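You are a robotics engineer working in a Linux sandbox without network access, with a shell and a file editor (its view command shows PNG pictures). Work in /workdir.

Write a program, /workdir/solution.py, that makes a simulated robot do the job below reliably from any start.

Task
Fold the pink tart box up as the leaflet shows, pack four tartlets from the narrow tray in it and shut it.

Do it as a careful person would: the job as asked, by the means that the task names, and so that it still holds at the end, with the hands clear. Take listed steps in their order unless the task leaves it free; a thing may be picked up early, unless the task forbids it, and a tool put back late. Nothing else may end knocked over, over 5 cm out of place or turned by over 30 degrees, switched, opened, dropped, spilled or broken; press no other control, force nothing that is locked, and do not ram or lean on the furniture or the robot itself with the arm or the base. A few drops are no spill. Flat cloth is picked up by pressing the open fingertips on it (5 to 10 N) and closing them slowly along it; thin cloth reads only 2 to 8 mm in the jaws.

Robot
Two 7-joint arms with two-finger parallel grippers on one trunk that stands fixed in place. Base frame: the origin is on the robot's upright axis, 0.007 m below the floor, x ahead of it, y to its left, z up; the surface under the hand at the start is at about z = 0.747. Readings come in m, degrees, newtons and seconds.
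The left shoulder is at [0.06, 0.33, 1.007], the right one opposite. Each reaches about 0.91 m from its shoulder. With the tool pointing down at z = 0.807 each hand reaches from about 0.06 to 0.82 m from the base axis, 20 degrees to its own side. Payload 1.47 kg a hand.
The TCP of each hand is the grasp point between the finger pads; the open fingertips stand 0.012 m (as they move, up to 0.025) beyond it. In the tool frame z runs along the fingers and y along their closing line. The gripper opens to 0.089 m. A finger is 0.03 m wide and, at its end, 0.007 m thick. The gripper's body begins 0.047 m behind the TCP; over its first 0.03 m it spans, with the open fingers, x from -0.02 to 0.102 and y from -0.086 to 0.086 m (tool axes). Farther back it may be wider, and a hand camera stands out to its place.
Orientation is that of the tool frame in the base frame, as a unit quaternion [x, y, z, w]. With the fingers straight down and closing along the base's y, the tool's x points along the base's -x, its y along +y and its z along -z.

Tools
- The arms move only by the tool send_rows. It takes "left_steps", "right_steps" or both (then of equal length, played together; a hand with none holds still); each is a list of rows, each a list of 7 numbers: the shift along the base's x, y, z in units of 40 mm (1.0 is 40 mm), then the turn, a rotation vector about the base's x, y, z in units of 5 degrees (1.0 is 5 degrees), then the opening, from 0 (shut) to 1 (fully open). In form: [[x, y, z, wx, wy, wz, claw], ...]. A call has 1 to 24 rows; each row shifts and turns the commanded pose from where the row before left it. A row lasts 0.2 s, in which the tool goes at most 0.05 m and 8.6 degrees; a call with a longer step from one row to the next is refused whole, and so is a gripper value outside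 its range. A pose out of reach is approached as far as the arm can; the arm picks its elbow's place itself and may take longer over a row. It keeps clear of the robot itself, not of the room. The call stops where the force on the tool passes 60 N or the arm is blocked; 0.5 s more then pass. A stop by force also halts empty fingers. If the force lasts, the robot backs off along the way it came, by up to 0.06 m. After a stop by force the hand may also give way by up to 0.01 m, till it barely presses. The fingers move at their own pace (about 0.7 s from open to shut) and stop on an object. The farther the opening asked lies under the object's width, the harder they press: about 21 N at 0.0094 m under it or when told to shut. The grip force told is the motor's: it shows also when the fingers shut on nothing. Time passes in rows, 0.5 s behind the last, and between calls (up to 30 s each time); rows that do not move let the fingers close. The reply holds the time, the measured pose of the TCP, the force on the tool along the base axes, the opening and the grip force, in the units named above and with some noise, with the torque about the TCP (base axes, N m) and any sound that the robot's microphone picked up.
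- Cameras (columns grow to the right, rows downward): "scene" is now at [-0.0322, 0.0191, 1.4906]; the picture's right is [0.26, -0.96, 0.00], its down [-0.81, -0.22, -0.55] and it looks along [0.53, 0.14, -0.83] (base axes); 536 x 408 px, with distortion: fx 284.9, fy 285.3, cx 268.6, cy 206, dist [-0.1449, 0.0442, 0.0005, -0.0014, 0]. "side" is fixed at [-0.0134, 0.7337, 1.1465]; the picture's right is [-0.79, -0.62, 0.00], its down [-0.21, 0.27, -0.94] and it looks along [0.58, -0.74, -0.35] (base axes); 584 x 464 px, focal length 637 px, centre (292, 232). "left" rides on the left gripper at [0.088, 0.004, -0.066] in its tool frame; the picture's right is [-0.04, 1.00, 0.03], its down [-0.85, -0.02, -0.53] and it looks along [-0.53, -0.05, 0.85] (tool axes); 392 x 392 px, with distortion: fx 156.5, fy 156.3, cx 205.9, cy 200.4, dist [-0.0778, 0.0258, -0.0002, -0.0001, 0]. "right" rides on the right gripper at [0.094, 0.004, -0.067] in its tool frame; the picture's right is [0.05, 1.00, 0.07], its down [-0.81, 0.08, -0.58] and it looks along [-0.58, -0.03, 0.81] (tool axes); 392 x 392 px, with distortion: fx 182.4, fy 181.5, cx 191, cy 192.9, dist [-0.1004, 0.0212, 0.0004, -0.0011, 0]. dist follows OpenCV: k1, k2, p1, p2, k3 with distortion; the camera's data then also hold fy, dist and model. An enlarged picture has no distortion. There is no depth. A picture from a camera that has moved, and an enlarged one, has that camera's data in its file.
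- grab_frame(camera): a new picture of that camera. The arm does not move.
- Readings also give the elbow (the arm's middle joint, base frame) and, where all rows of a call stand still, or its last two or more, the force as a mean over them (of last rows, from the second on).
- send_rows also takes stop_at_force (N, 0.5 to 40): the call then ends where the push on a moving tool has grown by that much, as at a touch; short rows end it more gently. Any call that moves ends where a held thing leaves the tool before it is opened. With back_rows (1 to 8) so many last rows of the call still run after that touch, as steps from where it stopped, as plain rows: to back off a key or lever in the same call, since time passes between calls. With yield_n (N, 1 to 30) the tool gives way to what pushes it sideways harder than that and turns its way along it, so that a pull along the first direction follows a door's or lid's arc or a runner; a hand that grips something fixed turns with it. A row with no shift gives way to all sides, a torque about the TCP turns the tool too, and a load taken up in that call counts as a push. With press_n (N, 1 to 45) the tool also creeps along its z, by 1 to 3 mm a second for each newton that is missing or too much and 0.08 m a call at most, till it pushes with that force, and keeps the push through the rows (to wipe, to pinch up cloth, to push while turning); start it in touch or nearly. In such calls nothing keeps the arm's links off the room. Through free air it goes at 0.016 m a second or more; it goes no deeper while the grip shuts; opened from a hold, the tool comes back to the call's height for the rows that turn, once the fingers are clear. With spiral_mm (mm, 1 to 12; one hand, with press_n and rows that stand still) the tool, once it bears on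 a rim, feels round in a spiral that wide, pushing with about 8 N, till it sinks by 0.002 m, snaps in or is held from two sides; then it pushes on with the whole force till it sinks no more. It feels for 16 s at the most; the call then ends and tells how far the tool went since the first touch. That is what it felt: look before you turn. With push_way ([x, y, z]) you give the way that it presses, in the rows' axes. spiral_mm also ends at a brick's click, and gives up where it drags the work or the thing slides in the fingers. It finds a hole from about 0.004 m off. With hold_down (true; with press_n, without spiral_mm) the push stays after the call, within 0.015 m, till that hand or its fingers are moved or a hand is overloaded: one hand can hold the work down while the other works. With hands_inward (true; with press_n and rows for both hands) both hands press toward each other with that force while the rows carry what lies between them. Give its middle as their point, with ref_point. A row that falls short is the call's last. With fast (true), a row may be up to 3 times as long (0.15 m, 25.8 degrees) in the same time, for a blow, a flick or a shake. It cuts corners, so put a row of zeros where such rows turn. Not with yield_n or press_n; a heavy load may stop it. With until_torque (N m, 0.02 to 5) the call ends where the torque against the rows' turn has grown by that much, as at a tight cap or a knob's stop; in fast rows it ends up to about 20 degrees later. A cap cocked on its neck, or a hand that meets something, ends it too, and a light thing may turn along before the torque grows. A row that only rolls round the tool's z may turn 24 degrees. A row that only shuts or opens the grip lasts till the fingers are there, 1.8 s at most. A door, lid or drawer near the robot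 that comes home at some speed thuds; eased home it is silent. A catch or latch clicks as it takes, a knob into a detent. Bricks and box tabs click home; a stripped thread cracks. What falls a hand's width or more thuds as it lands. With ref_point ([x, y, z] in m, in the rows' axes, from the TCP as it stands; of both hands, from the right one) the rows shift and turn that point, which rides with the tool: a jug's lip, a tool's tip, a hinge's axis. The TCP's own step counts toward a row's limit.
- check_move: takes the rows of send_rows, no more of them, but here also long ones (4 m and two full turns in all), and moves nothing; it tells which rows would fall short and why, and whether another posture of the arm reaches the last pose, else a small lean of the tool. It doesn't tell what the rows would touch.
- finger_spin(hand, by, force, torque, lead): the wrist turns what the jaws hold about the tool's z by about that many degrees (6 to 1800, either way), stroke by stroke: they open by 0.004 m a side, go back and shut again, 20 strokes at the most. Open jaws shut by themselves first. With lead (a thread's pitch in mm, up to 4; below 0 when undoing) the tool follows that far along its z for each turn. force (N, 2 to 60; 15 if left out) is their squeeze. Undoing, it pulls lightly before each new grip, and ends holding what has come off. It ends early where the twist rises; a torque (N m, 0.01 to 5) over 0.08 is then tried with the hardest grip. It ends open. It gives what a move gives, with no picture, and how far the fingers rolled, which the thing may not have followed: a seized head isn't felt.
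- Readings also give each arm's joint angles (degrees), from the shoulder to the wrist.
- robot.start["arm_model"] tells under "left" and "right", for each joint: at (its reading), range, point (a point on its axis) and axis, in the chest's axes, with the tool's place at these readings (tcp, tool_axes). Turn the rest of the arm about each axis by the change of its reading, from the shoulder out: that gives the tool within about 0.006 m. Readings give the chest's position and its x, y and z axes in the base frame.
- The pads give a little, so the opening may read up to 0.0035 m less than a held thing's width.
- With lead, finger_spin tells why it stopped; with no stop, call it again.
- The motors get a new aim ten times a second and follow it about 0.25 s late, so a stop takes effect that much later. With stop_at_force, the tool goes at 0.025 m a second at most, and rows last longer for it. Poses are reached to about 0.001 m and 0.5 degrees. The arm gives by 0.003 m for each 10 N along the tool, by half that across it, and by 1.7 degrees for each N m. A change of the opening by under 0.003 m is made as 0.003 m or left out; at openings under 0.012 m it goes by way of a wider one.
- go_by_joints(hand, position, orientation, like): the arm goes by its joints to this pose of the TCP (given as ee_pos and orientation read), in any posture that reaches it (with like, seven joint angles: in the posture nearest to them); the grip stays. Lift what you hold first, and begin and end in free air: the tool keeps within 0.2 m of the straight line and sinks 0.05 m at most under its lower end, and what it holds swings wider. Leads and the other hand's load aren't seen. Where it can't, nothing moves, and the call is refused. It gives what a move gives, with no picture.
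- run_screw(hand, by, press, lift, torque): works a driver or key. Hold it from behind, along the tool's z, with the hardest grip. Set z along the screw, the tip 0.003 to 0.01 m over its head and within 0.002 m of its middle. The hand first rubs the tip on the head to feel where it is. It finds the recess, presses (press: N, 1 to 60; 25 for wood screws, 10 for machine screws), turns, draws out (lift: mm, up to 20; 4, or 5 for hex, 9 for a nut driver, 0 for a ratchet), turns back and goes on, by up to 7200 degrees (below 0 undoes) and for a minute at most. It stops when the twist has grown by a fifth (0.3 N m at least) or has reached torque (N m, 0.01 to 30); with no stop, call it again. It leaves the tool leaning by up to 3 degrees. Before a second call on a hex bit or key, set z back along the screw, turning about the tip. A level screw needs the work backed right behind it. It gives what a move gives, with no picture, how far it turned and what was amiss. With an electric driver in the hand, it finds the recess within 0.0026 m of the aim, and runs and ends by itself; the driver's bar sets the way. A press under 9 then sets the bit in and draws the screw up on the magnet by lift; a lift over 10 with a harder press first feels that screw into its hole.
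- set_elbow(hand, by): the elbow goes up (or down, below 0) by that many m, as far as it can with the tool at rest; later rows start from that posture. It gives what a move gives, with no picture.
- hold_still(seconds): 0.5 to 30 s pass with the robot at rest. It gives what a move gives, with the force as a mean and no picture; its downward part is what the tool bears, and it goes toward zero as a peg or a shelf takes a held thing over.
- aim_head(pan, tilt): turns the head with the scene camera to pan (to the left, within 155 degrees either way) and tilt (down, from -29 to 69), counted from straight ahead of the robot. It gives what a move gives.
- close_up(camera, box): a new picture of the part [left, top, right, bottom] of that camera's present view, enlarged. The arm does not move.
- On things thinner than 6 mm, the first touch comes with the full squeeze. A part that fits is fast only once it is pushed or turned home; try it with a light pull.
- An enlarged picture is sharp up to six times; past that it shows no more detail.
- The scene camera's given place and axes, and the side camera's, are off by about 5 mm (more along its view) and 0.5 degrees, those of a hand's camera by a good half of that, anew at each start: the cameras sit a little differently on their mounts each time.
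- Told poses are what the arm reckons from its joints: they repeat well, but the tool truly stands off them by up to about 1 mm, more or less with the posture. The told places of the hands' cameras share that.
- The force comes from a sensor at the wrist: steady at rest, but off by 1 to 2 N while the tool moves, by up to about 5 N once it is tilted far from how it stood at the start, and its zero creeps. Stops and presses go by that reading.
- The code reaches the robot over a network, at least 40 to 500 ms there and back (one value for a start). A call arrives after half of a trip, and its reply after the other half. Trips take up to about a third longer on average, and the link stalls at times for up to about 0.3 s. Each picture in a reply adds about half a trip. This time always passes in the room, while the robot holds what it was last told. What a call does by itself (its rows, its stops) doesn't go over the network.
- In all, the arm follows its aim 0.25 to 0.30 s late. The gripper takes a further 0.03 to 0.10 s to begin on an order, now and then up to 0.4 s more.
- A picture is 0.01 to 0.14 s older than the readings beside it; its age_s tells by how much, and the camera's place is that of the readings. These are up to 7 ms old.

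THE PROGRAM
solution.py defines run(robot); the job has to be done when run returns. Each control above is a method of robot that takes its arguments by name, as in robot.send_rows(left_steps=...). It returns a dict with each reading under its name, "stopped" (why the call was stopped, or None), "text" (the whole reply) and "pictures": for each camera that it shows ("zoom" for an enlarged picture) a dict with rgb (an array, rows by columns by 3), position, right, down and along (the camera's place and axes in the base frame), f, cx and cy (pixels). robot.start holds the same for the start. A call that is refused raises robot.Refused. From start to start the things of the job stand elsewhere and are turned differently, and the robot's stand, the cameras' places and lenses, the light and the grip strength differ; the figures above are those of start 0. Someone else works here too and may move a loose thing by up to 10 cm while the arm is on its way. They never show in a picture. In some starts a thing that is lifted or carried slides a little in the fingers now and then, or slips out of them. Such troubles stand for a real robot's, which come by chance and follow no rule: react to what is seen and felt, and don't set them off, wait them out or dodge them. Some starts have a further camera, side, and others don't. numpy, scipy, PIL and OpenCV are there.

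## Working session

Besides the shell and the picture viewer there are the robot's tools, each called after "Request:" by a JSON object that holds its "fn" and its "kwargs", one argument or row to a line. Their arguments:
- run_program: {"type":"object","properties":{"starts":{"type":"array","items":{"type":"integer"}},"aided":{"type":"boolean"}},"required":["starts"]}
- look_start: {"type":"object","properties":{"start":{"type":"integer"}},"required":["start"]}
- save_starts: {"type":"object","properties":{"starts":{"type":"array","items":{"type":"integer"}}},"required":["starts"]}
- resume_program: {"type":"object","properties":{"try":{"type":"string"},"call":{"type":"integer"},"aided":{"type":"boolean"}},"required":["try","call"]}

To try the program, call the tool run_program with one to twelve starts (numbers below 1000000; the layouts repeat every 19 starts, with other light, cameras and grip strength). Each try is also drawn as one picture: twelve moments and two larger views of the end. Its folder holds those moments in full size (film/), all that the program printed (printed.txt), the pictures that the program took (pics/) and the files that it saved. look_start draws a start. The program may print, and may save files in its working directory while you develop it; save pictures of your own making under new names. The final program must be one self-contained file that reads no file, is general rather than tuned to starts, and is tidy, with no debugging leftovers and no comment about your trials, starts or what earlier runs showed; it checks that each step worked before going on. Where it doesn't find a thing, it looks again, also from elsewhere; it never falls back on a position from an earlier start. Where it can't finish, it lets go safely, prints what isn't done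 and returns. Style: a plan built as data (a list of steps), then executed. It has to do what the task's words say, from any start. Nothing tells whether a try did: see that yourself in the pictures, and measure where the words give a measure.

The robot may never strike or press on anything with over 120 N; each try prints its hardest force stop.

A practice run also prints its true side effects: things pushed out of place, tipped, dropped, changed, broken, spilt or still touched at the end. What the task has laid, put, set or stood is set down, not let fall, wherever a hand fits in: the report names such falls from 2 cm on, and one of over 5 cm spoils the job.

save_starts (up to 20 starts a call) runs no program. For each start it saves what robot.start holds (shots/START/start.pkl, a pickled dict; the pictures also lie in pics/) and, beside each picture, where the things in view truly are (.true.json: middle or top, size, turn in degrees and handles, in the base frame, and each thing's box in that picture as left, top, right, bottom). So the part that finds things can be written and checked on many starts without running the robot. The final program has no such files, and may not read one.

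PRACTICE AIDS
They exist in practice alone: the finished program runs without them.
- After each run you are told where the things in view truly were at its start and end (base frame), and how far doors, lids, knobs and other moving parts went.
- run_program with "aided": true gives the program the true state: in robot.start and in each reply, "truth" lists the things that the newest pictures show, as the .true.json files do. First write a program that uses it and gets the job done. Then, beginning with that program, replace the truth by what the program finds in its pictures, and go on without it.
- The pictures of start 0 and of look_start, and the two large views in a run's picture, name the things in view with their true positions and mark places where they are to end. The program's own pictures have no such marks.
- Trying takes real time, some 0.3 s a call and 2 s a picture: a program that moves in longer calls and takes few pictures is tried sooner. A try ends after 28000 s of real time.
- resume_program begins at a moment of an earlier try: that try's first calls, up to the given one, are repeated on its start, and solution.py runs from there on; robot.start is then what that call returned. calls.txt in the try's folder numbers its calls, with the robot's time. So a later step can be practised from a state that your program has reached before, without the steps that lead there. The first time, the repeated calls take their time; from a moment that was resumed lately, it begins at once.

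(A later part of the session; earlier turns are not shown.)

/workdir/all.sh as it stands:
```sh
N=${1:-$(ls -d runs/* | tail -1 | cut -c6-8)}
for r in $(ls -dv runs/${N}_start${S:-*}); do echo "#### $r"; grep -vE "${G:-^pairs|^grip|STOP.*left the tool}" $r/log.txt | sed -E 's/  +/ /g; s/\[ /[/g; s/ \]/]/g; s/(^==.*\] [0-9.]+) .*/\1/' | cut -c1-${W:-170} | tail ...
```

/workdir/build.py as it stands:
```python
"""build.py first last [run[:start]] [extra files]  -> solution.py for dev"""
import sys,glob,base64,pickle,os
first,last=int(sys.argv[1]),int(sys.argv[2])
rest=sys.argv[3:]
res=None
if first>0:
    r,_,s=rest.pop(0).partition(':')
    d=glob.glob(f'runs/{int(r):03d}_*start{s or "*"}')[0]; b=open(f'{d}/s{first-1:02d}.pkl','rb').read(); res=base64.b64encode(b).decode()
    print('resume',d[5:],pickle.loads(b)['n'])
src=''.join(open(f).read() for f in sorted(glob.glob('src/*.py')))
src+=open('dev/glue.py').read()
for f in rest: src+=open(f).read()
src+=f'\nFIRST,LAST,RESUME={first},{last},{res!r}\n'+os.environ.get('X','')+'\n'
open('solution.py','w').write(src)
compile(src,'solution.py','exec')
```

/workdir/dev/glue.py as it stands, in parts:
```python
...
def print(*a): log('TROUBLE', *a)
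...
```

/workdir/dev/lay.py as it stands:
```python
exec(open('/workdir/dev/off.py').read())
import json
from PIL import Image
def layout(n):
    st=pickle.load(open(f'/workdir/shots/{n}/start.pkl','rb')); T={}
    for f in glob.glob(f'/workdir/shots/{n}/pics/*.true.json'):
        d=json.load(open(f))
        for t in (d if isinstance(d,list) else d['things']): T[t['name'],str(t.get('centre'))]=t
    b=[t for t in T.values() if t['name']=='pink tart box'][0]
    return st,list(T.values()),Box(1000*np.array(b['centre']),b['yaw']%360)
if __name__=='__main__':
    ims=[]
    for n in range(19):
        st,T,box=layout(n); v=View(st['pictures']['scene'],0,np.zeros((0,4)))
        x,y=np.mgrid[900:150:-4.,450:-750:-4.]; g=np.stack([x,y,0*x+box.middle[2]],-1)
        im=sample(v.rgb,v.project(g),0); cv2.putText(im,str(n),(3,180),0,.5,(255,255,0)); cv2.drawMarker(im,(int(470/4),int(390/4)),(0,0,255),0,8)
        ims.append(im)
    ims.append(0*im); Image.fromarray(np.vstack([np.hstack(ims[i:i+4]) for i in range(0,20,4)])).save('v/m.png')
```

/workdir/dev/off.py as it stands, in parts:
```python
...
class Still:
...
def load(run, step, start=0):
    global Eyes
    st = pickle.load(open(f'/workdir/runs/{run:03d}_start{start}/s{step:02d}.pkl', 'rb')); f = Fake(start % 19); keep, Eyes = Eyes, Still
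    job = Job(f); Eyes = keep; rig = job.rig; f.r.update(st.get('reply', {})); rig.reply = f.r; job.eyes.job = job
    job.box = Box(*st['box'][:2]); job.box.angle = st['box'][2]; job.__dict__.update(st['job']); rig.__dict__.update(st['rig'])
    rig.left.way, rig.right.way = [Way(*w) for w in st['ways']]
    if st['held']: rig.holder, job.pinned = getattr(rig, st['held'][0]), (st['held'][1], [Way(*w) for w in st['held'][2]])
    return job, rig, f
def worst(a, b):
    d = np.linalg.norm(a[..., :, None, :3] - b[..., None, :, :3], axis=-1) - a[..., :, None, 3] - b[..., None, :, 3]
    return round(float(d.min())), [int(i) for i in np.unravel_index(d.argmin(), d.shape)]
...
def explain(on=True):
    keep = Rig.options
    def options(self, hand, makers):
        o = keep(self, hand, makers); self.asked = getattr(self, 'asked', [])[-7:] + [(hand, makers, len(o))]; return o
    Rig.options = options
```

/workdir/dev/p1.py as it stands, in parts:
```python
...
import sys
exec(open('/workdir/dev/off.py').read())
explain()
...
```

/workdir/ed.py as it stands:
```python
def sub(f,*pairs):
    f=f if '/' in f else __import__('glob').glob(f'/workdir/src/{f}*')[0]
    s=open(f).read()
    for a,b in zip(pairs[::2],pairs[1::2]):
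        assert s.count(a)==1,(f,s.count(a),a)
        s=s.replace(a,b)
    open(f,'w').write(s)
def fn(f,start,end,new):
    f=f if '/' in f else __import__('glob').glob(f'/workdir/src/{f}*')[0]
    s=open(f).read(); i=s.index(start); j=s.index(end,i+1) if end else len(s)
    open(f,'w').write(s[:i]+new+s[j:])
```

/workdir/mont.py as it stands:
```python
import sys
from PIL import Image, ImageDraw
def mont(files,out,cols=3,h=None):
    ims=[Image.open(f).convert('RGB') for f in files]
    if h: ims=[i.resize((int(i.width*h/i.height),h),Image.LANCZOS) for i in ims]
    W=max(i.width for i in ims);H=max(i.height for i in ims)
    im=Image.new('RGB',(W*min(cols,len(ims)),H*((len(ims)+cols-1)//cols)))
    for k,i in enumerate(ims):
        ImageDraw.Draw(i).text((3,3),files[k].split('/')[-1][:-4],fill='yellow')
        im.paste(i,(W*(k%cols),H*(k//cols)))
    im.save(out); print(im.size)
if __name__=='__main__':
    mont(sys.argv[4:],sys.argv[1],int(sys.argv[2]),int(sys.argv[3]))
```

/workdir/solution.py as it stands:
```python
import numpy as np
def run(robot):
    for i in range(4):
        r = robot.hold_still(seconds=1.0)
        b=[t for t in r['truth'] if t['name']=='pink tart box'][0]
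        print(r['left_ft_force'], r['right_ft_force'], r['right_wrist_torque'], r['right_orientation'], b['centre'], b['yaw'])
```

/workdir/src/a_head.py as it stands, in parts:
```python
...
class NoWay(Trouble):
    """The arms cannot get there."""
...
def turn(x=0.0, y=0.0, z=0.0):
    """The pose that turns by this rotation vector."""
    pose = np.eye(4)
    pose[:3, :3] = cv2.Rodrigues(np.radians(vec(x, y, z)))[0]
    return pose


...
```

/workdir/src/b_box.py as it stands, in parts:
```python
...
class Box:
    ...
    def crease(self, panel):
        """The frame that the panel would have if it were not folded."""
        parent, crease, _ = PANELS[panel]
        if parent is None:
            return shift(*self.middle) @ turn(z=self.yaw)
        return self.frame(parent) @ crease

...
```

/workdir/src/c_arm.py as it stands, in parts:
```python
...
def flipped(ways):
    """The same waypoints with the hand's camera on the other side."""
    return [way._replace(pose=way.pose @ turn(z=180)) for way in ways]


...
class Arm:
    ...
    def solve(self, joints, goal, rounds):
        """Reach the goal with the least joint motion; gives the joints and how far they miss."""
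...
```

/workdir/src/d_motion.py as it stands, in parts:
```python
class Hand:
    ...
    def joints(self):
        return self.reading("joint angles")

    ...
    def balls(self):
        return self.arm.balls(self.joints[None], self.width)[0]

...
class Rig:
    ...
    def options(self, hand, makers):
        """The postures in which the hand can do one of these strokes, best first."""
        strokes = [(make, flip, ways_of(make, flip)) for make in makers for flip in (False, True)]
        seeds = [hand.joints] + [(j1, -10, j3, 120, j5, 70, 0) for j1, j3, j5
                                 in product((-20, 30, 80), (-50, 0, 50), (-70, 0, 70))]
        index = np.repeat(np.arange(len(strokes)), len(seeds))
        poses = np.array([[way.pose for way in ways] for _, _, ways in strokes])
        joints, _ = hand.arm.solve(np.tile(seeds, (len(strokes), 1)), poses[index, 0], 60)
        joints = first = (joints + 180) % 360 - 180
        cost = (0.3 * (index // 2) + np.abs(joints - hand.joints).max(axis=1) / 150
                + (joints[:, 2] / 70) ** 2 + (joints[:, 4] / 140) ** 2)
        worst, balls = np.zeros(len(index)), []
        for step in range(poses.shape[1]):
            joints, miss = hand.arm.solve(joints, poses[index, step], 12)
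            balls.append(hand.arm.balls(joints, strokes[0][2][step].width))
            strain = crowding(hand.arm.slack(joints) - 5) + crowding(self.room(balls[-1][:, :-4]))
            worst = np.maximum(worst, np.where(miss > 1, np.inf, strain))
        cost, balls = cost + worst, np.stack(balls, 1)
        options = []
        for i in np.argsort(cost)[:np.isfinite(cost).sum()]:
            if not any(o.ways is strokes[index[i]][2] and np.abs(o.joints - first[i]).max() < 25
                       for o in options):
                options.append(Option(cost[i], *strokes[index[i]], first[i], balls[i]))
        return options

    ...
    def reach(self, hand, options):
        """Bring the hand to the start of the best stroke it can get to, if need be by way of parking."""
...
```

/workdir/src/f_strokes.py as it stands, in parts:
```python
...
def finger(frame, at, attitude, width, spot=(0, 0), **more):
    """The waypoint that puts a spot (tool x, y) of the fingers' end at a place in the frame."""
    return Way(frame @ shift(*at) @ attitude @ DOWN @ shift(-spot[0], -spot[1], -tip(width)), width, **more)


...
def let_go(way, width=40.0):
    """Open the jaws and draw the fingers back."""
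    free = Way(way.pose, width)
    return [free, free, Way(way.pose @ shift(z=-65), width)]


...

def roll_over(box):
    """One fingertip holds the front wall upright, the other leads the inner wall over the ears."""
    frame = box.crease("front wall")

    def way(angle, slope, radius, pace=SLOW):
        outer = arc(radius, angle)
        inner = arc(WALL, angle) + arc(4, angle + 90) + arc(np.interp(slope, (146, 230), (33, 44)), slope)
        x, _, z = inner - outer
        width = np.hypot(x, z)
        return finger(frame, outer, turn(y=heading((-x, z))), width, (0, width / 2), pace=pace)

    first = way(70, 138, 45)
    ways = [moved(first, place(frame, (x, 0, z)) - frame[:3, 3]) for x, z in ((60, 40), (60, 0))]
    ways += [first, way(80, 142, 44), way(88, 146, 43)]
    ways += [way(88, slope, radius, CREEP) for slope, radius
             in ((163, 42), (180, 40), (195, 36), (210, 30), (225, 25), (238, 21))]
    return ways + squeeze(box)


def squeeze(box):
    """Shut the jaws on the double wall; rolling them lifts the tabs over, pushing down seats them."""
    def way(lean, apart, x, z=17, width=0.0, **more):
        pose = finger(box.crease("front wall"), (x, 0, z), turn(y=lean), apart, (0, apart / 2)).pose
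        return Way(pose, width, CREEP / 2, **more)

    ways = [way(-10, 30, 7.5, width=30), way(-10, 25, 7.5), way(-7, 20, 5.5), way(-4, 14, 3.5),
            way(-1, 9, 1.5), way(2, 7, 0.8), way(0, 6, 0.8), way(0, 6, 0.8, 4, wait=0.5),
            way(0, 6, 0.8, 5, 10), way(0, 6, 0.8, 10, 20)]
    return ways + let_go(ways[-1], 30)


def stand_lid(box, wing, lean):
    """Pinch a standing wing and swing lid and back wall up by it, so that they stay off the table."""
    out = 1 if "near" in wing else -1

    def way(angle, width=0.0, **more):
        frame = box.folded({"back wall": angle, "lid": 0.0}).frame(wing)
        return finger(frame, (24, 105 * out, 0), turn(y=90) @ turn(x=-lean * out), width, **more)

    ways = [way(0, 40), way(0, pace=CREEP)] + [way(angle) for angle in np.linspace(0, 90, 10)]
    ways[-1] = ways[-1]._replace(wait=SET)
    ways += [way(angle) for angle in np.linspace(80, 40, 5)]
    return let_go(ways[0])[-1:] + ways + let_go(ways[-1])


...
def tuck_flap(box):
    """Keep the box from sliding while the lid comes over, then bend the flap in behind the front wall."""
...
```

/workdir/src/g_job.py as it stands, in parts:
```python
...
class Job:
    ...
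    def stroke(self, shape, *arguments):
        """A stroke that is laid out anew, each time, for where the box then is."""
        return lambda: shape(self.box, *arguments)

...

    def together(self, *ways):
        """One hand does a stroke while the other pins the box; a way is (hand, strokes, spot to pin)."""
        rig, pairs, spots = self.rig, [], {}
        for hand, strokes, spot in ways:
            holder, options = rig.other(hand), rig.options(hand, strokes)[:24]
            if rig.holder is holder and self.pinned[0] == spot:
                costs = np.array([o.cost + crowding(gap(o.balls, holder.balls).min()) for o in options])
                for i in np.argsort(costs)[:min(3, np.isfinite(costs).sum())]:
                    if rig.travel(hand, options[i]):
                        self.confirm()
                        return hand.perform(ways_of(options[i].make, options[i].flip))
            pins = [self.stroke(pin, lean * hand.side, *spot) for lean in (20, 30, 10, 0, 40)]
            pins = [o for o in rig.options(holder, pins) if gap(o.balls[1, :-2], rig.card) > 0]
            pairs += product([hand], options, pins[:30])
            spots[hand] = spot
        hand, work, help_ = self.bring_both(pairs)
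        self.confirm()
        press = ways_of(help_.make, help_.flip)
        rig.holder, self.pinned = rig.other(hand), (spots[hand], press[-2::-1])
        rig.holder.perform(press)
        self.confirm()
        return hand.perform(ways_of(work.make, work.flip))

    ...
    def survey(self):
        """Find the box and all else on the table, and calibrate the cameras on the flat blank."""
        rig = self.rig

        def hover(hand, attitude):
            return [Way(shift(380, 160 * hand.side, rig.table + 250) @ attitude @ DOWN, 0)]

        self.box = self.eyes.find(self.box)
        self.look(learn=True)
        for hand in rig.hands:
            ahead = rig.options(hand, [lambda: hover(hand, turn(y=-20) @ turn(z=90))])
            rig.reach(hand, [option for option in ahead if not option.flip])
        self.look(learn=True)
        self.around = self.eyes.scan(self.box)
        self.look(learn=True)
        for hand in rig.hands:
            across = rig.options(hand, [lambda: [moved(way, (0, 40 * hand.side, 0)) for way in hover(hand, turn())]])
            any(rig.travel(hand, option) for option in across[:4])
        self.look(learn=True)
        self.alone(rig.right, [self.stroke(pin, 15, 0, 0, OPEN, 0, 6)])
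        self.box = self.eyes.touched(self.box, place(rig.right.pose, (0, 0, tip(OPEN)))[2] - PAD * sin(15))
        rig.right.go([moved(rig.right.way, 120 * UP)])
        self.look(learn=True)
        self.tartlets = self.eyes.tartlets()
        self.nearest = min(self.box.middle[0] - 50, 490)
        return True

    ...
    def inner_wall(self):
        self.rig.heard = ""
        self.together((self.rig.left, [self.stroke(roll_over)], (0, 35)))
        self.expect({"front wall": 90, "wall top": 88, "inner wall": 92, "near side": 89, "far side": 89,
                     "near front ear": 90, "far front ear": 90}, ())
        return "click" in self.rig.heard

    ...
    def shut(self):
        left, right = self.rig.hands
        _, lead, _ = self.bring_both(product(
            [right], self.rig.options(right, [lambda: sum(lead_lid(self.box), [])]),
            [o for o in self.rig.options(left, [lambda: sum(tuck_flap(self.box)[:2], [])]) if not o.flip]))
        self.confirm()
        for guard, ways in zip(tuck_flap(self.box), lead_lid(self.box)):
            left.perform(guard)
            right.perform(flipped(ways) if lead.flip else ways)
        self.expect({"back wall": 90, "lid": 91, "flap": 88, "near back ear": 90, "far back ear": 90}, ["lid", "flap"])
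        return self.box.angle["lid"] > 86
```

```bash
cd /workdir && X="CHEAT=True;TRIES=1;TRACE=[9]" python3 build.py 9 9 65:12
```

```text
resume 065_start12 258
```

Request:
{"fn": "resume_program", "kwargs": {
  "try": "065_start12",
  "call": 258,
  "aided": true
}}

```text
start 12: the program ran to its end; ended at 432 s after 37 calls; force stops 0; side effects: party box is still touched; picture: runs/066_start12/film.png
truly, at the start (base frame, m): pink tart box middle [0.527, -0.195, 0.74], turned -175.0 degrees; tartlet middle [0.478, 0.125, 0.755], turned -68.0 degrees; pink tart box inside top [0.527, -0.197, 0.741], turned -175.0 degrees; tartlet middle [0.616, 0.15, 0.755], turned 0.0 degrees; tartlet middle [0.533, 0.156, 0.755], turned -179.0 degrees; tartlet middle [0.711, 0.155, 0.755], turned -173.0 degrees; pink tart box front wall middle [0.517, -0.079, 0.74], turned to -0.0 degrees (shut 90.0, open 0.0); pink tart box right front ear middle [0.405, -0.089, 0.74], turned to -0.0 degrees (shut 90.0, open 0.0); pink tart box wall top middle [0.514, -0.05, 0.74], turned to -0.0 degrees (shut 90.0, open 0.0); pink tart box right side middle [0.414, -0.205, 0.74], turned to -0.0 degrees (shut 90.0, open 0.0); pink tart box inner wall middle [0.512, -0.021, 0.74], turned to -0.0 degrees (shut 90.0, open 0.0); pump barrel middle [0.498, 0.242, 0.765], turned -75.0 degrees; pink tart box left front ear middle [0.629, -0.07, 0.74], turned to -0.0 degrees (shut 90.0, open 0.0); pink tart box left side middle [0.64, -0.186, 0.74], turned to -0.0 degrees (shut 90.0, open 0.0); pink tart box back wall middle [0.537, -0.312, 0.74], turned to -0.0 degrees (shut 90.0, open 0.0); pink tart box right back ear middle [0.424, -0.321, 0.74], turned to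 0.0 degrees (shut 90.0, open 0.0)
truly, at the end (base frame, m): pink tart box middle [0.501, -0.173, 0.74], turned -178.0 degrees; tartlet middle [0.478, 0.125, 0.755], turned -68.0 degrees; pink tart box inside top [0.501, -0.174, 0.741], turned -178.0 degrees; tartlet middle [0.616, 0.15, 0.755], turned 0.0 degrees; tartlet middle [0.533, 0.156, 0.755], turned -179.0 degrees; tartlet middle [0.711, 0.155, 0.755], turned -173.0 degrees; pink tart box inner wall middle [0.497, -0.073, 0.798], turned to 76.0 degrees (shut 90.0, open 0.0); pink tart box wall top middle [0.496, -0.049, 0.785], turned to 28.0 degrees (shut 90.0, open 0.0); pink tart box front wall middle [0.497, -0.067, 0.761], turned to 51.6 degrees (shut 90.0, open 0.0); pink tart box right back ear middle [0.446, -0.265, 0.768], turned to 85.9 degrees (shut 90.0, open 0.0); pink tart box right side middle [0.414, -0.177, 0.767], turned to 87.4 degrees (shut 90.0, open 0.0); pink tart box right front ear middle [0.439, -0.086, 0.768], turned to 86.6 degrees (shut 90.0, open 0.0); pink tart box left front ear middle [0.556, -0.082, 0.769], turned to 86.5 degrees (shut 90.0, open 0.0); pink tart box left back ear middle [0.564, -0.26, 0.769], turned to 84.1 degrees (shut 90.0, open 0.0); pink tart box back wall middle [0.506, -0.29, 0.74], turned to 0.0 degrees (shut 90.0, open 0.0); pink tart box left side middle [0.589, -0.169, 0.767], turned to 86.4 degrees (shut 90.0, open 0.0)
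truly, parts that move: pink tart box front wall turns from 90 (shut) to 0 (open) degrees: -0 at the start, -0 to 90.6 on the way, 51.6 at the end; pink tart box right front ear turns from 90 (shut) to 0 (open) degrees: -0 at the start, -11.7 to 149.9 on the way, 86.6 at the end; pink tart box wall top turns from 90 (shut) to 0 (open) degrees: -0 at the start, -0 to 54.5 on the way, 28 at the end; pink tart box right side turns from 90 (shut) to 0 (open) degrees: -0 at the start, -0 to 88.2 on the way, 87.4 at the end; pink tart box inner wall turns from 90 (shut) to 0 (open) degrees: -0 at the start, -0 to 130.8 on the way, 76 at the end; pink tart box left front ear turns from 90 (shut) to 0 (open) degrees: -0 at the start, -26.5 to 148.5 on the way, 86.5 at the end; pink tart box left side turns from 90 (shut) to 0 (open) degrees: -0 at the start, -0 to 148.7 on the way, 86.4 at the end; pink tart box back wall turns from 90 (shut) to 0 (open) degrees: -0 at the start, -0.1 to 3.2 on the way, 0 at the end
```

```bash
cd /workdir && W=300 bash all.sh | sed -E 's/\[[0-9.]+ -[0-9.]+ 7[0-9.]+\]//; s/ (nbe|fbe)=[0-9]+//g'
```

```text
#### runs/066_start12
 look 264 0.57 [0.6 1.8 0.5 -0.2] fs=86/80
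 265 l [-0. -153. 99.] w40 [-0.1 -0.1 -0.1]  182.5 ns=84 fs=80 nfe=86 ffe=86 fw=48 wt=7 iw=39
 266 l [-1. -153. 59.] w40 [0.3 -0.1 -0.3]  182.5 ns=84 fs=80 nfe=86 ffe=86 fw=48 wt=7 iw=39
 267 l [-0. -94. 59.] w40 [0.1 -0.8 -0.2]  182.5 ns=84 fs=80 nfe=88 ffe=87 fw=78 wt=10 iw=47
 268 l [-0. -85. 60.] w43 [-0. -0.7 0.2]  182.5 ns=84 fs=80 nfe=89 ffe=88 fw=83 wt=11 iw=48
 269 l [-1. -77. 59.] w43 [-0. -0.6 0.8]  182.5 ns=84 fs=80 nfe=89 ffe=89 fw=87 wt=12 iw=53
 270 l [-0. -73. 55.] w43 [-0.1 -0.5 1.1]  182.5 ns=84 fs=80 nfe=90 ffe=92 fw=89 wt=14 iw=63
 271 l [-0. -72. 49.] w43 [-0.7 -0.7 1.]  182.5 ns=83 fs=82 nfe=92 ffe=94 fw=91 wt=18 iw=75
 272 l [-1. -70. 44.] w43 [0.3 -1.3 3.5]  182.6 ns=83 fs=83 nfe=92 ffe=91 fw=91 wt=15 iw=89
 273 l [-1. -71. 37.] w40 [-0.4 -0.4 4.6]  182.5 ns=84 fs=84 nfe=91 ffe=91 fw=90 wt=17 iw=101
 274 l [-1. -71. 32.] w35 [0.2 0.2 8.8]  182.5 ns=85 fs=85 nfe=91 ffe=91 fw=90 wt=20 iw=108
 277 l [-0. -78. 21.] w27 [1.5 -2. 1.6]  182.7 ns=88 fs=88 nfe=90 ffe=90 fw=90 wt=21 iw=130
 277 l [-0. -78. 21.] w27 [1.5 -2. 1.6]  182.7 ns=88 fs=88 nfe=90 ffe=90 fw=90 wt=21 iw=130
 278 l [0. -82. 16.] w30 [-0.2 1.9 1.9]  182.7 ns=88 fs=88 nfe=90 ffe=90 fw=90 wt=27 iw=131
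 279 l [-1. -87. 14.] w12 [1.3 -4.5 1.]  182.5 ns=88 fs=88 nfe=90 ffe=90 fw=90 wt=54 iw=126
 280 l [-1. -86. 14.] w10 [-1.1 -3.2 -1.2]  182.6 ns=88 fs=88 nfe=90 ffe=90 fw=90 wt=53 iw=126
 281 l [-1. -85. 15.] w7 [-1.2 1.1 -5.4]  182.5 ns=88 fs=88 nfe=90 ffe=90 fw=90 wt=53 iw=126
 282 l [-1. -85. 15.] w6 [-0.8 2.8 -4.7]  182.6 ns=88 fs=88 nfe=90 ffe=90 fw=90 wt=53 iw=126
 283 l [0. -86. 15.] w6 [-2.3 4.7 -4.9]  182.9 ns=88 fs=88 nfe=90 ffe=90 fw=90 wt=53 iw=126
 284 l [0. -86. 15.] w6 [0.2 2.5 -4.]  182.9 ns=88 fs=88 nfe=90 ffe=90 fw=90 wt=54 iw=125
 285 l [-2. -85. 15.] w6 [6.7 -4.5 17.2]  182.3 ns=88 fs=88 nfe=90 ffe=90 fw=90 wt=54 iw=125
 287 l [-0. -87. 5.] w10 [-0.6 1.4 0.1]  182.3 ns=88 fs=88 nfe=90 ffe=90 fw=90 wt=54 iw=125
 288 l [-0. -87. 9.] w20 [0.2 0.6 -0.4]  182.4 ns=88 fs=88 nfe=90 ffe=90 fw=90 wt=48 iw=125
 289 l [0. -87. 10.] w30 [-0.5 0.4 0.4]  182.4 ns=88 fs=88 nfe=90 ffe=90 fw=90 wt=45 iw=121
 290 l [0. -87. 10.] w30 [-0.4 0.3 0.5]  182.5 ns=88 fs=88 nfe=90 ffe=90 fw=90 wt=45 iw=121
 291 l [-0. -88. 75.] w30 [0.1 -0.4 0.1]  182.4 ns=87 fs=86 nfe=87 ffe=86 fw=52 wt=28 iw=76
 look 294 0.43 [1.7 -21.6 0.6 -0.3] fw=90/52 wt=88/28 iw=92/76
TROUBLE lock the inner wall over the ears: the box does not look as it should
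== 9 lock the inner wall over the ears False t=430 real=74 call=295  182.3
```

```bash
cd /workdir
python3 - <<'EOF'
from ed import *
fn('f_', 'def squeeze(', 'def stand_lid(', '''def squeeze(box, toward):
    """Shut the jaws on the double wall and roll them, which lifts the tabs over the base.

    Then the hand leans along the wall until its palm lies on top and presses the tabs home.
    """
    frame = box.crease("front wall")

    def way(lean, apart, x, width=0.0):
        return Way(finger(frame, (x, 0, 17), turn(y=lean), apart, (0, apart / 2)).pose, width, CREEP / 2)

    def lay(lean, z, width, **more):
        return finger(frame, (-2.3, 0, z), turn(x=-lean * toward), width, pace=CREEP / 2, **more)

    ways = [way(-10, 30, 7.5, 30), way(-10, 25, 7.5), way(-7, 20, 5.5), way(-4, 14, 3.5),
            way(-1, 9, 1.5), way(2, 7, 0.8), lay(0, 17, 9), lay(45, 28, 9),
            lay(45, 17, 9, push=Push(-25 * UP, 3, 6)), lay(45, 17, 0, wait=SET / 4),
            lay(45, 17, 14), lay(45, 30, 14), lay(0, 30, 30)]
    return ways + let_go(ways[-1], 30)


''')
sub('f_', "def roll_over(box):", "def roll_over(box, toward):", "    return ways + squeeze(box)\n", "    ways += squeeze(box, toward)\n    return flipped(ways) if toward > 0 else ways\n")
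sub('d_', "def options(self, hand, makers):", "def options(self, hand, makers, flips=(False, True)):", "for flip in (False, True)]", "for flip in flips]", "(index // 2)", "(index // len(flips))")
sub('g_', "def together(self, *ways):", "def together(self, *ways, flips=(False, True)):", "rig.options(hand, strokes)[:24]", "rig.options(hand, strokes, flips)[:24]",
 "[self.stroke(roll_over)], (0, 35)))", "[self.stroke(roll_over, toward) for toward in (1, -1)], (0, 35)), flips=[False])",
 '''            ahead = rig.options(hand, [lambda: hover(hand, turn(y=-20) @ turn(z=90))])
            rig.reach(hand, [option for option in ahead if not option.flip])''', '''            rig.reach(hand, rig.options(hand, [lambda: hover(hand, turn(y=-20) @ turn(z=90))], [False]))''',
 "[o for o in self.rig.options(left, [lambda: sum(tuck_flap(self.box)[:2], [])]) if not o.flip]", "self.rig.options(left, [lambda: sum(tuck_flap(self.box)[:2], [])], [False])")
sub('dev/off.py', "def options(self, hand, makers):", "def options(self, hand, makers, *a):", "keep(self, hand, makers)", "keep(self, hand, makers, *a)")
EOF
X="CHEAT=True;TRIES=1;TRACE=[9]" python3 build.py 9 12 65:12
```

```text
resume 065_start12 258
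```

Request:
{"fn": "resume_program", "kwargs": {
  "try": "065_start12",
  "call": 258,
  "aided": true
}}

```text
start 12: the program ran to its end; ended at 387 s after 2 calls; force stops 0; side effects: party box is still touched; picture: runs/067_start12/film.png
truly, at the start (base frame, m): pink tart box middle [0.527, -0.195, 0.74], turned -175.0 degrees; tartlet middle [0.478, 0.125, 0.755], turned -68.0 degrees; pink tart box inside top [0.527, -0.197, 0.741], turned -175.0 degrees; tartlet middle [0.616, 0.15, 0.755], turned 0.0 degrees; tartlet middle [0.533, 0.156, 0.755], turned -179.0 degrees; tartlet middle [0.711, 0.155, 0.755], turned -173.0 degrees; pink tart box front wall middle [0.517, -0.079, 0.74], turned to -0.0 degrees (shut 90.0, open 0.0); pink tart box right front ear middle [0.405, -0.089, 0.74], turned to -0.0 degrees (shut 90.0, open 0.0); pink tart box wall top middle [0.514, -0.05, 0.74], turned to -0.0 degrees (shut 90.0, open 0.0); pink tart box right side middle [0.414, -0.205, 0.74], turned to -0.0 degrees (shut 90.0, open 0.0); pink tart box inner wall middle [0.512, -0.021, 0.74], turned to -0.0 degrees (shut 90.0, open 0.0); pump barrel middle [0.498, 0.242, 0.765], turned -75.0 degrees; pink tart box left front ear middle [0.629, -0.07, 0.74], turned to -0.0 degrees (shut 90.0, open 0.0); pink tart box left side middle [0.64, -0.186, 0.74], turned to -0.0 degrees (shut 90.0, open 0.0); pink tart box back wall middle [0.537, -0.312, 0.74], turned to -0.0 degrees (shut 90.0, open 0.0); pink tart box right back ear middle [0.424, -0.321, 0.74], turned to 0.0 degrees (shut 90.0, open 0.0)
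truly, at the end (base frame, m): pink tart box middle [0.5, -0.172, 0.74], turned -177.0 degrees; tartlet middle [0.478, 0.125, 0.755], turned -68.0 degrees; pink tart box inside top [0.5, -0.173, 0.741], turned -177.0 degrees; tartlet middle [0.616, 0.15, 0.755], turned 0.0 degrees; tartlet middle [0.533, 0.156, 0.755], turned -179.0 degrees; tartlet middle [0.711, 0.155, 0.755], turned -173.0 degrees; pink tart box right back ear middle [0.444, -0.264, 0.77], turned to 85.9 degrees (shut 90.0, open 0.0); pink tart box right side middle [0.411, -0.176, 0.767], turned to 83.5 degrees (shut 90.0, open 0.0); pink tart box inner wall middle [0.495, -0.046, 0.811], turned to 38.7 degrees (shut 90.0, open 0.0); pink tart box back wall middle [0.505, -0.289, 0.74], turned to 0.0 degrees (shut 90.0, open 0.0); pink tart box left back ear middle [0.566, -0.26, 0.771], turned to 84.1 degrees (shut 90.0, open 0.0); pink tart box left side middle [0.591, -0.168, 0.767], turned to 80.1 degrees (shut 90.0, open 0.0); pink tart box wall top middle [0.495, -0.045, 0.783], turned to 7.4 degrees (shut 90.0, open 0.0); pink tart box right front ear middle [0.436, -0.086, 0.77], turned to 86.5 degrees (shut 90.0, open 0.0); pink tart box front wall middle [0.495, -0.065, 0.76], turned to 48.3 degrees (shut 90.0, open 0.0); pink tart box left front ear middle [0.558, -0.081, 0.772], turned to 86.5 degrees (shut 90.0, open 0.0)
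truly, parts that move: pink tart box front wall turns from 90 (shut) to 0 (open) degrees: -0 at the start, -0 to 48.3 on the way, 48.3 at the end; pink tart box right front ear turns from 90 (shut) to 0 (open) degrees: -0 at the start, -0 to 86.5 on the way, 86.5 at the end; pink tart box wall top turns from 90 (shut) to 0 (open) degrees: -0 at the start, -0 to 7.4 on the way, 7.4 at the end; pink tart box right side turns from 90 (shut) to 0 (open) degrees: -0 at the start, -0 to 83.5 on the way, 83.5 at the end; pink tart box inner wall turns from 90 (shut) to 0 (open) degrees: -0 at the start, -0 to 38.7 on the way, 38.7 at the end; pink tart box left front ear turns from 90 (shut) to 0 (open) degrees: -0 at the start, -0 to 86.5 on the way, 86.5 at the end; pink tart box left side turns from 90 (shut) to 0 (open) degrees: -0 at the start, -0 to 80.1 on the way, 80.1 at the end; pink tart box back wall turns from 90 (shut) to 0 (open) degrees: -0 at the start, -0 to -0 on the way, 0 at the end
```

```bash
cd /workdir && W=300 bash all.sh | sed -E 's/\[[0-9.]+ -[0-9.]+ 7[0-9.]+\]//; s/ (nbe|fbe|nfe|ffe)=[0-9]+//g' | tail -n +14
```

```text
(no output)
```

```bash
cd /workdir && cat runs/067_start12/log.txt | cut -c1-150; python3 - <<'EOF'
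from ed import *
sub('dev/off.py', "    Rig.options = options", '''    Rig.options = options
    both = Job.bring_both
    def bring_both(self, pairs):
        pairs = list(pairs)
        try: return both(self, pairs)
        except NoWay as e:
            g = [(min(worst(w.balls, h.balls[-2]), worst(w.balls[[0, -1], None], h.balls)), H.name) for H, w, h in pairs[::max(1, len(pairs) // 150)]]
            raise NoWay(f'{e} {len(pairs)} {max(g, default=0)}')
    Job.bring_both = bring_both''')
EOF
python3 dev/p1.py 65 12 9 2>&1 | cut -c1-200 | head -70
```

```text
TROUBLE lock the inner wall over the ears: the hands do not both fit at the box
== 9 lock the inner wall over the ears False t=386 real=2 call=260 [ 499.7 -171.2  740.4] 182.5 ns=87 fs=86 nfe=87 nbe=86 ffe=87 fbe=84 fw=48 wt=7 iw=
9 lock the inner wall over the ears TROUBLE the hands do not both fit at the box 0 0
     left 0 27
       left 0 0 mast=-19@19
       left 0 1 slack=-21@19 table=2@19
       left 1 0 reach=-58@22 slack=-67@25
       left 1 1 reach=-57@22 slack=-25@21 table=-1@20
     right 54 3
10 make room round the lid 1.5s [ 500. -111.  740.] 182
    
pairs 1.0 right (-20, 0, -30) [ 38.  27.   3. 107.  24.  35. -66.] [  9.   6. -26. 134.  21.  31. 145.] gap 185.0
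11 fold the back wall 2.5s [ 500. -111.  740.] 182
    
pairs 9.0 right (-40, -34, 205, 64) [ 43.  59.  11.  60.  30.  33. -63.] [  -7.  -17.    2.  156.   22.   41. -116.] gap 14.0
12 fold the near wing 1.4s [ 500. -111.  740.] 182
13 fold the far wing TROUBLE the hands do not both fit at the box 0 0
     right 10 32
     left 23 3
     left 0 32
       left 0 0 reach=-320@19 slack=-86@31 table=-30@7
       left 0 1 reach=-324@0 slack=-90@26 table=-39@26
     right 37 3
    
pairs 1.3 right (-20, 0, -30) [ 38.  27.   3. 107.  24.  35. -66.] [-15.  20.  -2. 108.   3.  68. -29.] gap 176.0
14 fold the flap 0.7s [ 500. -111.  740.] 182
15 stand the lid up TROUBLE the hands do not both fit at the box 72 ((-76, [12, 11, 6]), 'right')
     right 8 21
     left 46 3
16 pack tartlet 1 0.6s [ 500. -111.  740.] 182
17 pack tartlet 2 0.5s [ 500. -111.  740.] 182
18 pack tartlet 3 TROUBLE the left hand finds no free way
     left 0 9
       left 0 0 slack=-5@2 things=-14@3
       left 0 1 things=-14@3
       left 1 0 slack=5@2 things=-6@2
       left 1 1 things=-6@2
       left 2 0 things=-14@2
       left 2 1 things=-14@2
19 pack tartlet 4 TROUBLE the left hand finds no free way
     left 0 9
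       left 0 0 slack=-5@2 things=-14@3
       left 0 1 things=-14@3
       left 1 0 slack=5@2 things=-6@2
       left 1 1 things=-6@2
       left 2 0 things=-14@2
       left 2 1 things=-14@2
20 shut the lid TROUBLE the hands do not both fit at the box 0 0
     right 0 17
       right 0 0 slack=11@14 table=-12@1 wall=-41@1
       right 0 1 slack=-7@16 table=-12@1 wall=-41@0
     left 0 8
       left 0 0 slack=-2@1 things=-5@2
       left 0 1
12 ['9:the hands do not both fit at the box 0 0', '13:the hands do not both fit at the box 0 0', "15:the hands do not both fit at the box 72 ((-76, [12, 11, 6]), 'right')", '18:the left hand finds no 
```

```bash
cd /workdir && ls runs/*/s00.pkl | sed 's/runs\///; s/\/s00.pkl//' | tr '\n' ' '; python3 - <<'EOF'
exec(open('dev/lay.py').read().split("if __name__")[0])
st,T,b=layout(3)
print(sorted({t['name'] for t in T if not t['name'].startswith('pink')}))
for n in range(19):
    st,T,b=layout(n)
    print(n,b.middle.round(),round(b.yaw),*[ (1000*np.array(t['centre'][:2])).astype(int) for t in sorted(T,key=lambda t:t.get('centre',[0])[0]) if t['name']=='tartlet'])
EOF
python3 dev/lay.py
```

```text
013_start0 014_start0 015_start0 017_start0 048_start12 ['drip tray', 'narrow tray', 'plunger knob', 'plunger spring', 'pump barrel', 'pump nozzle', 'pump parts holder', 'pump plunger', 'seal ring', 'tartlet']
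0 [437. -48. 748.] 199 [379 278] [451 305] [525 272] [593 288]
1 [ 573. -135.  736.] 170 [569 150] [664  92] [729 104] [792  76]
2 [ 516. -158.  734.] 163 [578 190] [630 149] [700 127] [778  99]
3 [ 450. -176.  737.] 158 [401  98] [467  99] [553  78] [648  56]
4 [ 421. -100.  746.] 187 [365 179] [455 144] [525 170] [612 142]
5 [ 409. -126.  732.] 156 [336 220] [404 225] [471 180] [557 182]
6 [ 347. -263.  746.] 180 [305   9] [363  63] [461  53] [530 103]
7 [547.  29. 742.] 201 [427 247] [507 272] [600 298] [686 292]
8 [ 470. -168.  738.] 178 [433 112] [513 119] [576 135] [669 140]
9 [ 417. -219.  743.] 168 [391  89] [473  93] [546  79] [627  46]
10 [512. -34. 736.] 164 [349 244] [438 248] [550 221] [616 211]
11 [ 546. -110.  740.] 162 [422 225] [498 227] [605 213] [680 172]
12 [ 527. -195.  740.] 185 [478 125] [533 156] [616 150] [711 155]
13 [ 511. -254.  744.] 138 [344 195] [435 196] [507 191] [584 191]
14 [ 508. -249.  749.] 185 [474  80] [574  67] [647  27] [754  22]
15 [ 413. -188.  740.] 160 [367 137] [436 126] [549 110] [595  64]
16 [408. -65. 747.] 168 [315 229] [400 242] [452 212] [551 243]
17 [ 467. -129.  746.] 186 [407 140] [493 144] [563 166] [655 143]
18 [ 462. -143.  740.] 198 [339 116] [410 149] [483 128] [580 167]
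```

View /workdir/v/m.png

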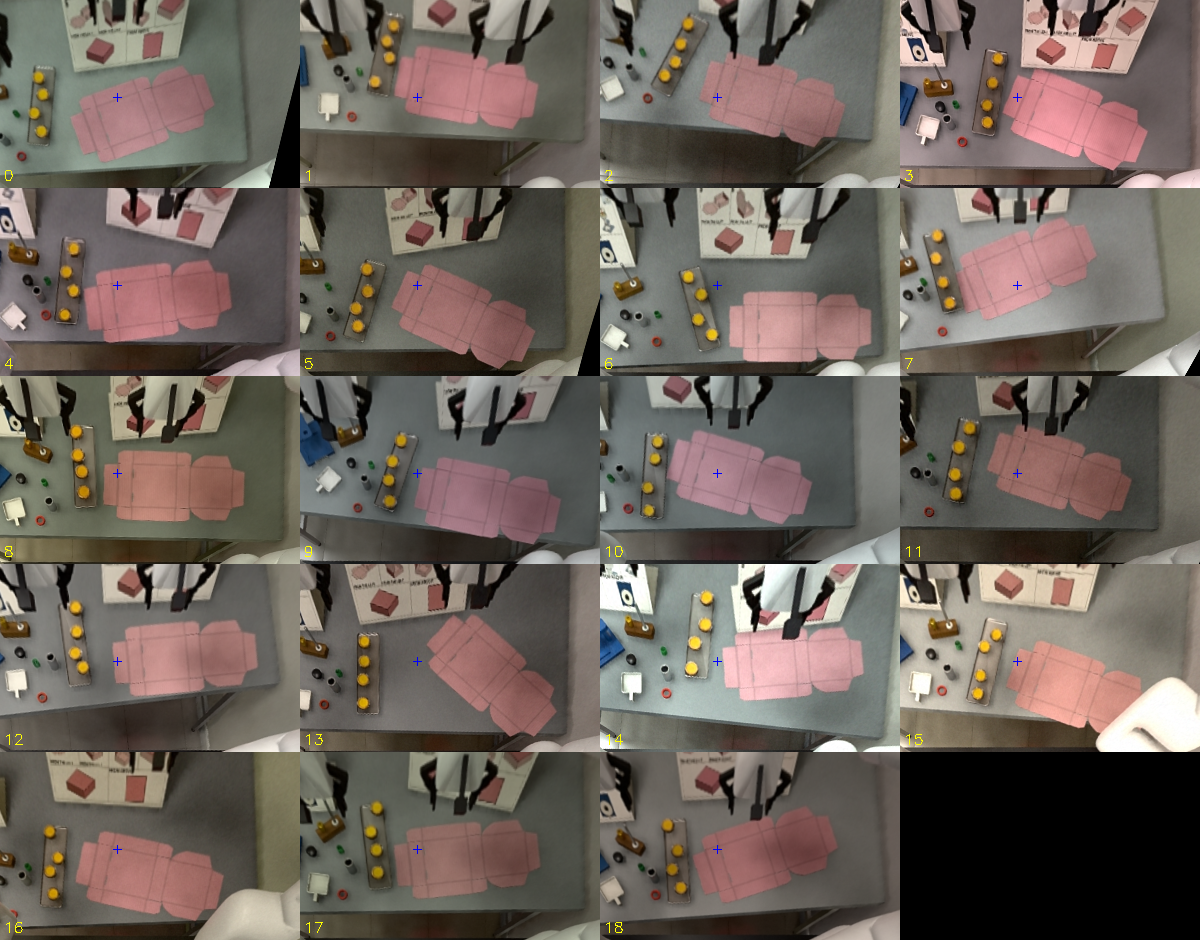

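```bash
cd /workdir && ls v pics | head -30; ls runs/002*/pics | head -20
```

```text
pics:

v:
a.png
all0.png
all1.png
b.png
c.png
layouts.png
m.png
000_left.json
000_left.png
000_right.json
000_right.png
000_scene.json
000_scene.png
000_side.json
000_side.png
003_scene.json
003_scene.png
004_zoom.json
004_zoom.png
005_zoom.json
005_zoom.png
006_zoom.json
006_zoom.png
007_zoom.json
007_zoom.png
008_zoom.json
008_zoom.png
```

```bash
cd /workdir && ls -d runs/00[2-4]*; python3 mont.py v/m.png 3 400 $(ls runs/002*/pics/00[456]_zoom.png | head -3)
```

```text
runs/002_start0
runs/003_start0
runs/004_start0
(1575, 400)
```

View /workdir/v/m.png

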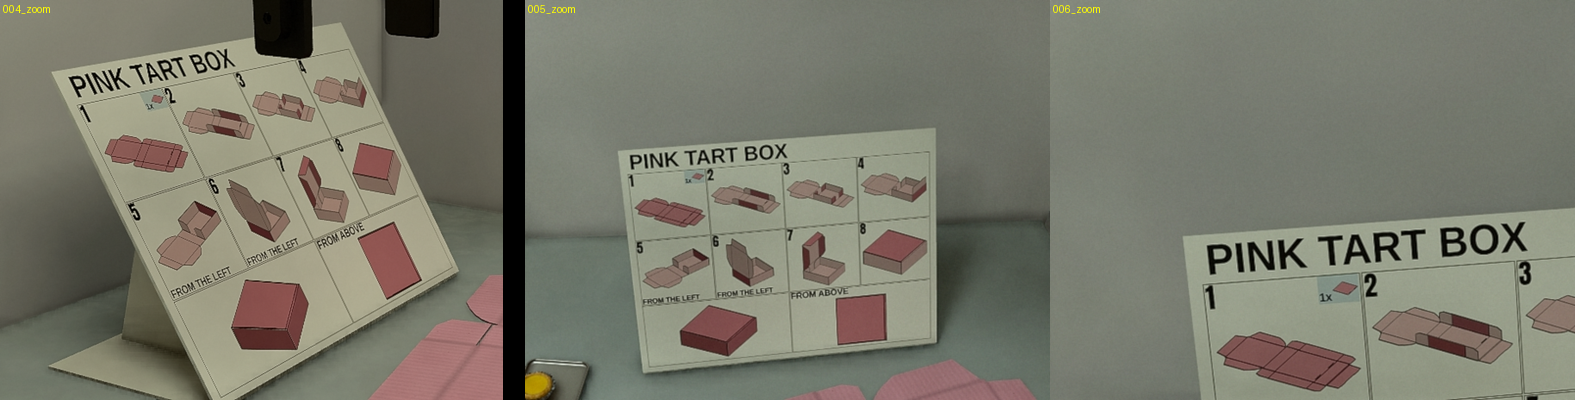

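```bash
cd /workdir && cat > dev/t.py <<'EOF'
exec(open('/workdir/dev/off.py').read())
job,rig,f=load(65,8,12); h=rig.left
print(h.joints, h.arm.low, h.arm.high)
for y in (-171,-250,-60):
  job.box.middle[1]=y
  ways=roll_over(job.box,1)
  for o in rig.options(h,[lambda: ways[:18]],[False])[:4]:
    q=o.joints[None]
    for w in ways[:21]: q,miss=h.arm.solve(q,w.pose,12)
    b=h.arm.balls(q,9)[0]; m=np.hypot(b[:,0]+60,b[:,1])-90-b[:,3]
    print(y,round(o.cost,1),o.joints.round(),q[0].round(),m[2:].argmin()+2,m[2:].min().round(),b[4,:3].round())
EOF
python3 dev/t.py
```

```text
[  41.9   34.8    5.1   78.9  -11.1   75.8 -127.9] [-175. -116. -175.   18. -175.  -70. -175.] [175. 118. 175. 168. 175. 150. 175.]
-171 1.0 [ 17.  18.   7. 126.  85.  45. -44.] [106.  53. -56. 122. -10.   5.  83.] 4 -59.0 [  34.   76. 1160.]
-171 1.2 [ 43.  19. -22. 126.  90.  53. -44.] [111.  59. -57. 121.  23.   6.  57.] 4 -86.0 [   8.   65. 1132.]
-171 1.3 [-21.  25.  48. 127.  74.  32. -41.] [ 99.  47. -52. 119. -39.   9. 105.] 4 -27.0 [  63.   90. 1183.]
-171 4.9 [ 68.  25. -49. 126.  96.  63. -44.] [116.  70. -62. 117.  55.  13.  33.] 4 -114.0 [ -24.   55. 1085.]
-250 1.1 [ 27.  23.   7. 119.  89.  39. -40.] [103.  60. -53. 105.  -0.  16.  77.] 4 -66.0 [  38.   59. 1127.]
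-250 1.3 [ 54.  25. -23. 119.  96.  50. -40.] [110.  69. -60. 104.  28.  19.  58.] 4 -97.0 [   7.   49. 1089.]
-250 1.3 [ -7.  31.  46. 119.  76.  24. -38.] [ 98.  54. -47. 104. -20.  18.  91.] 4 -38.0 [  64.   69. 1150.]
-250 1.9 [-29.  54.  70. 126.  17.   4.   2.] [ 87.  48. -36. 102. -43.  23. 106.] 4 4.0 [ 102.   87. 1173.]
```

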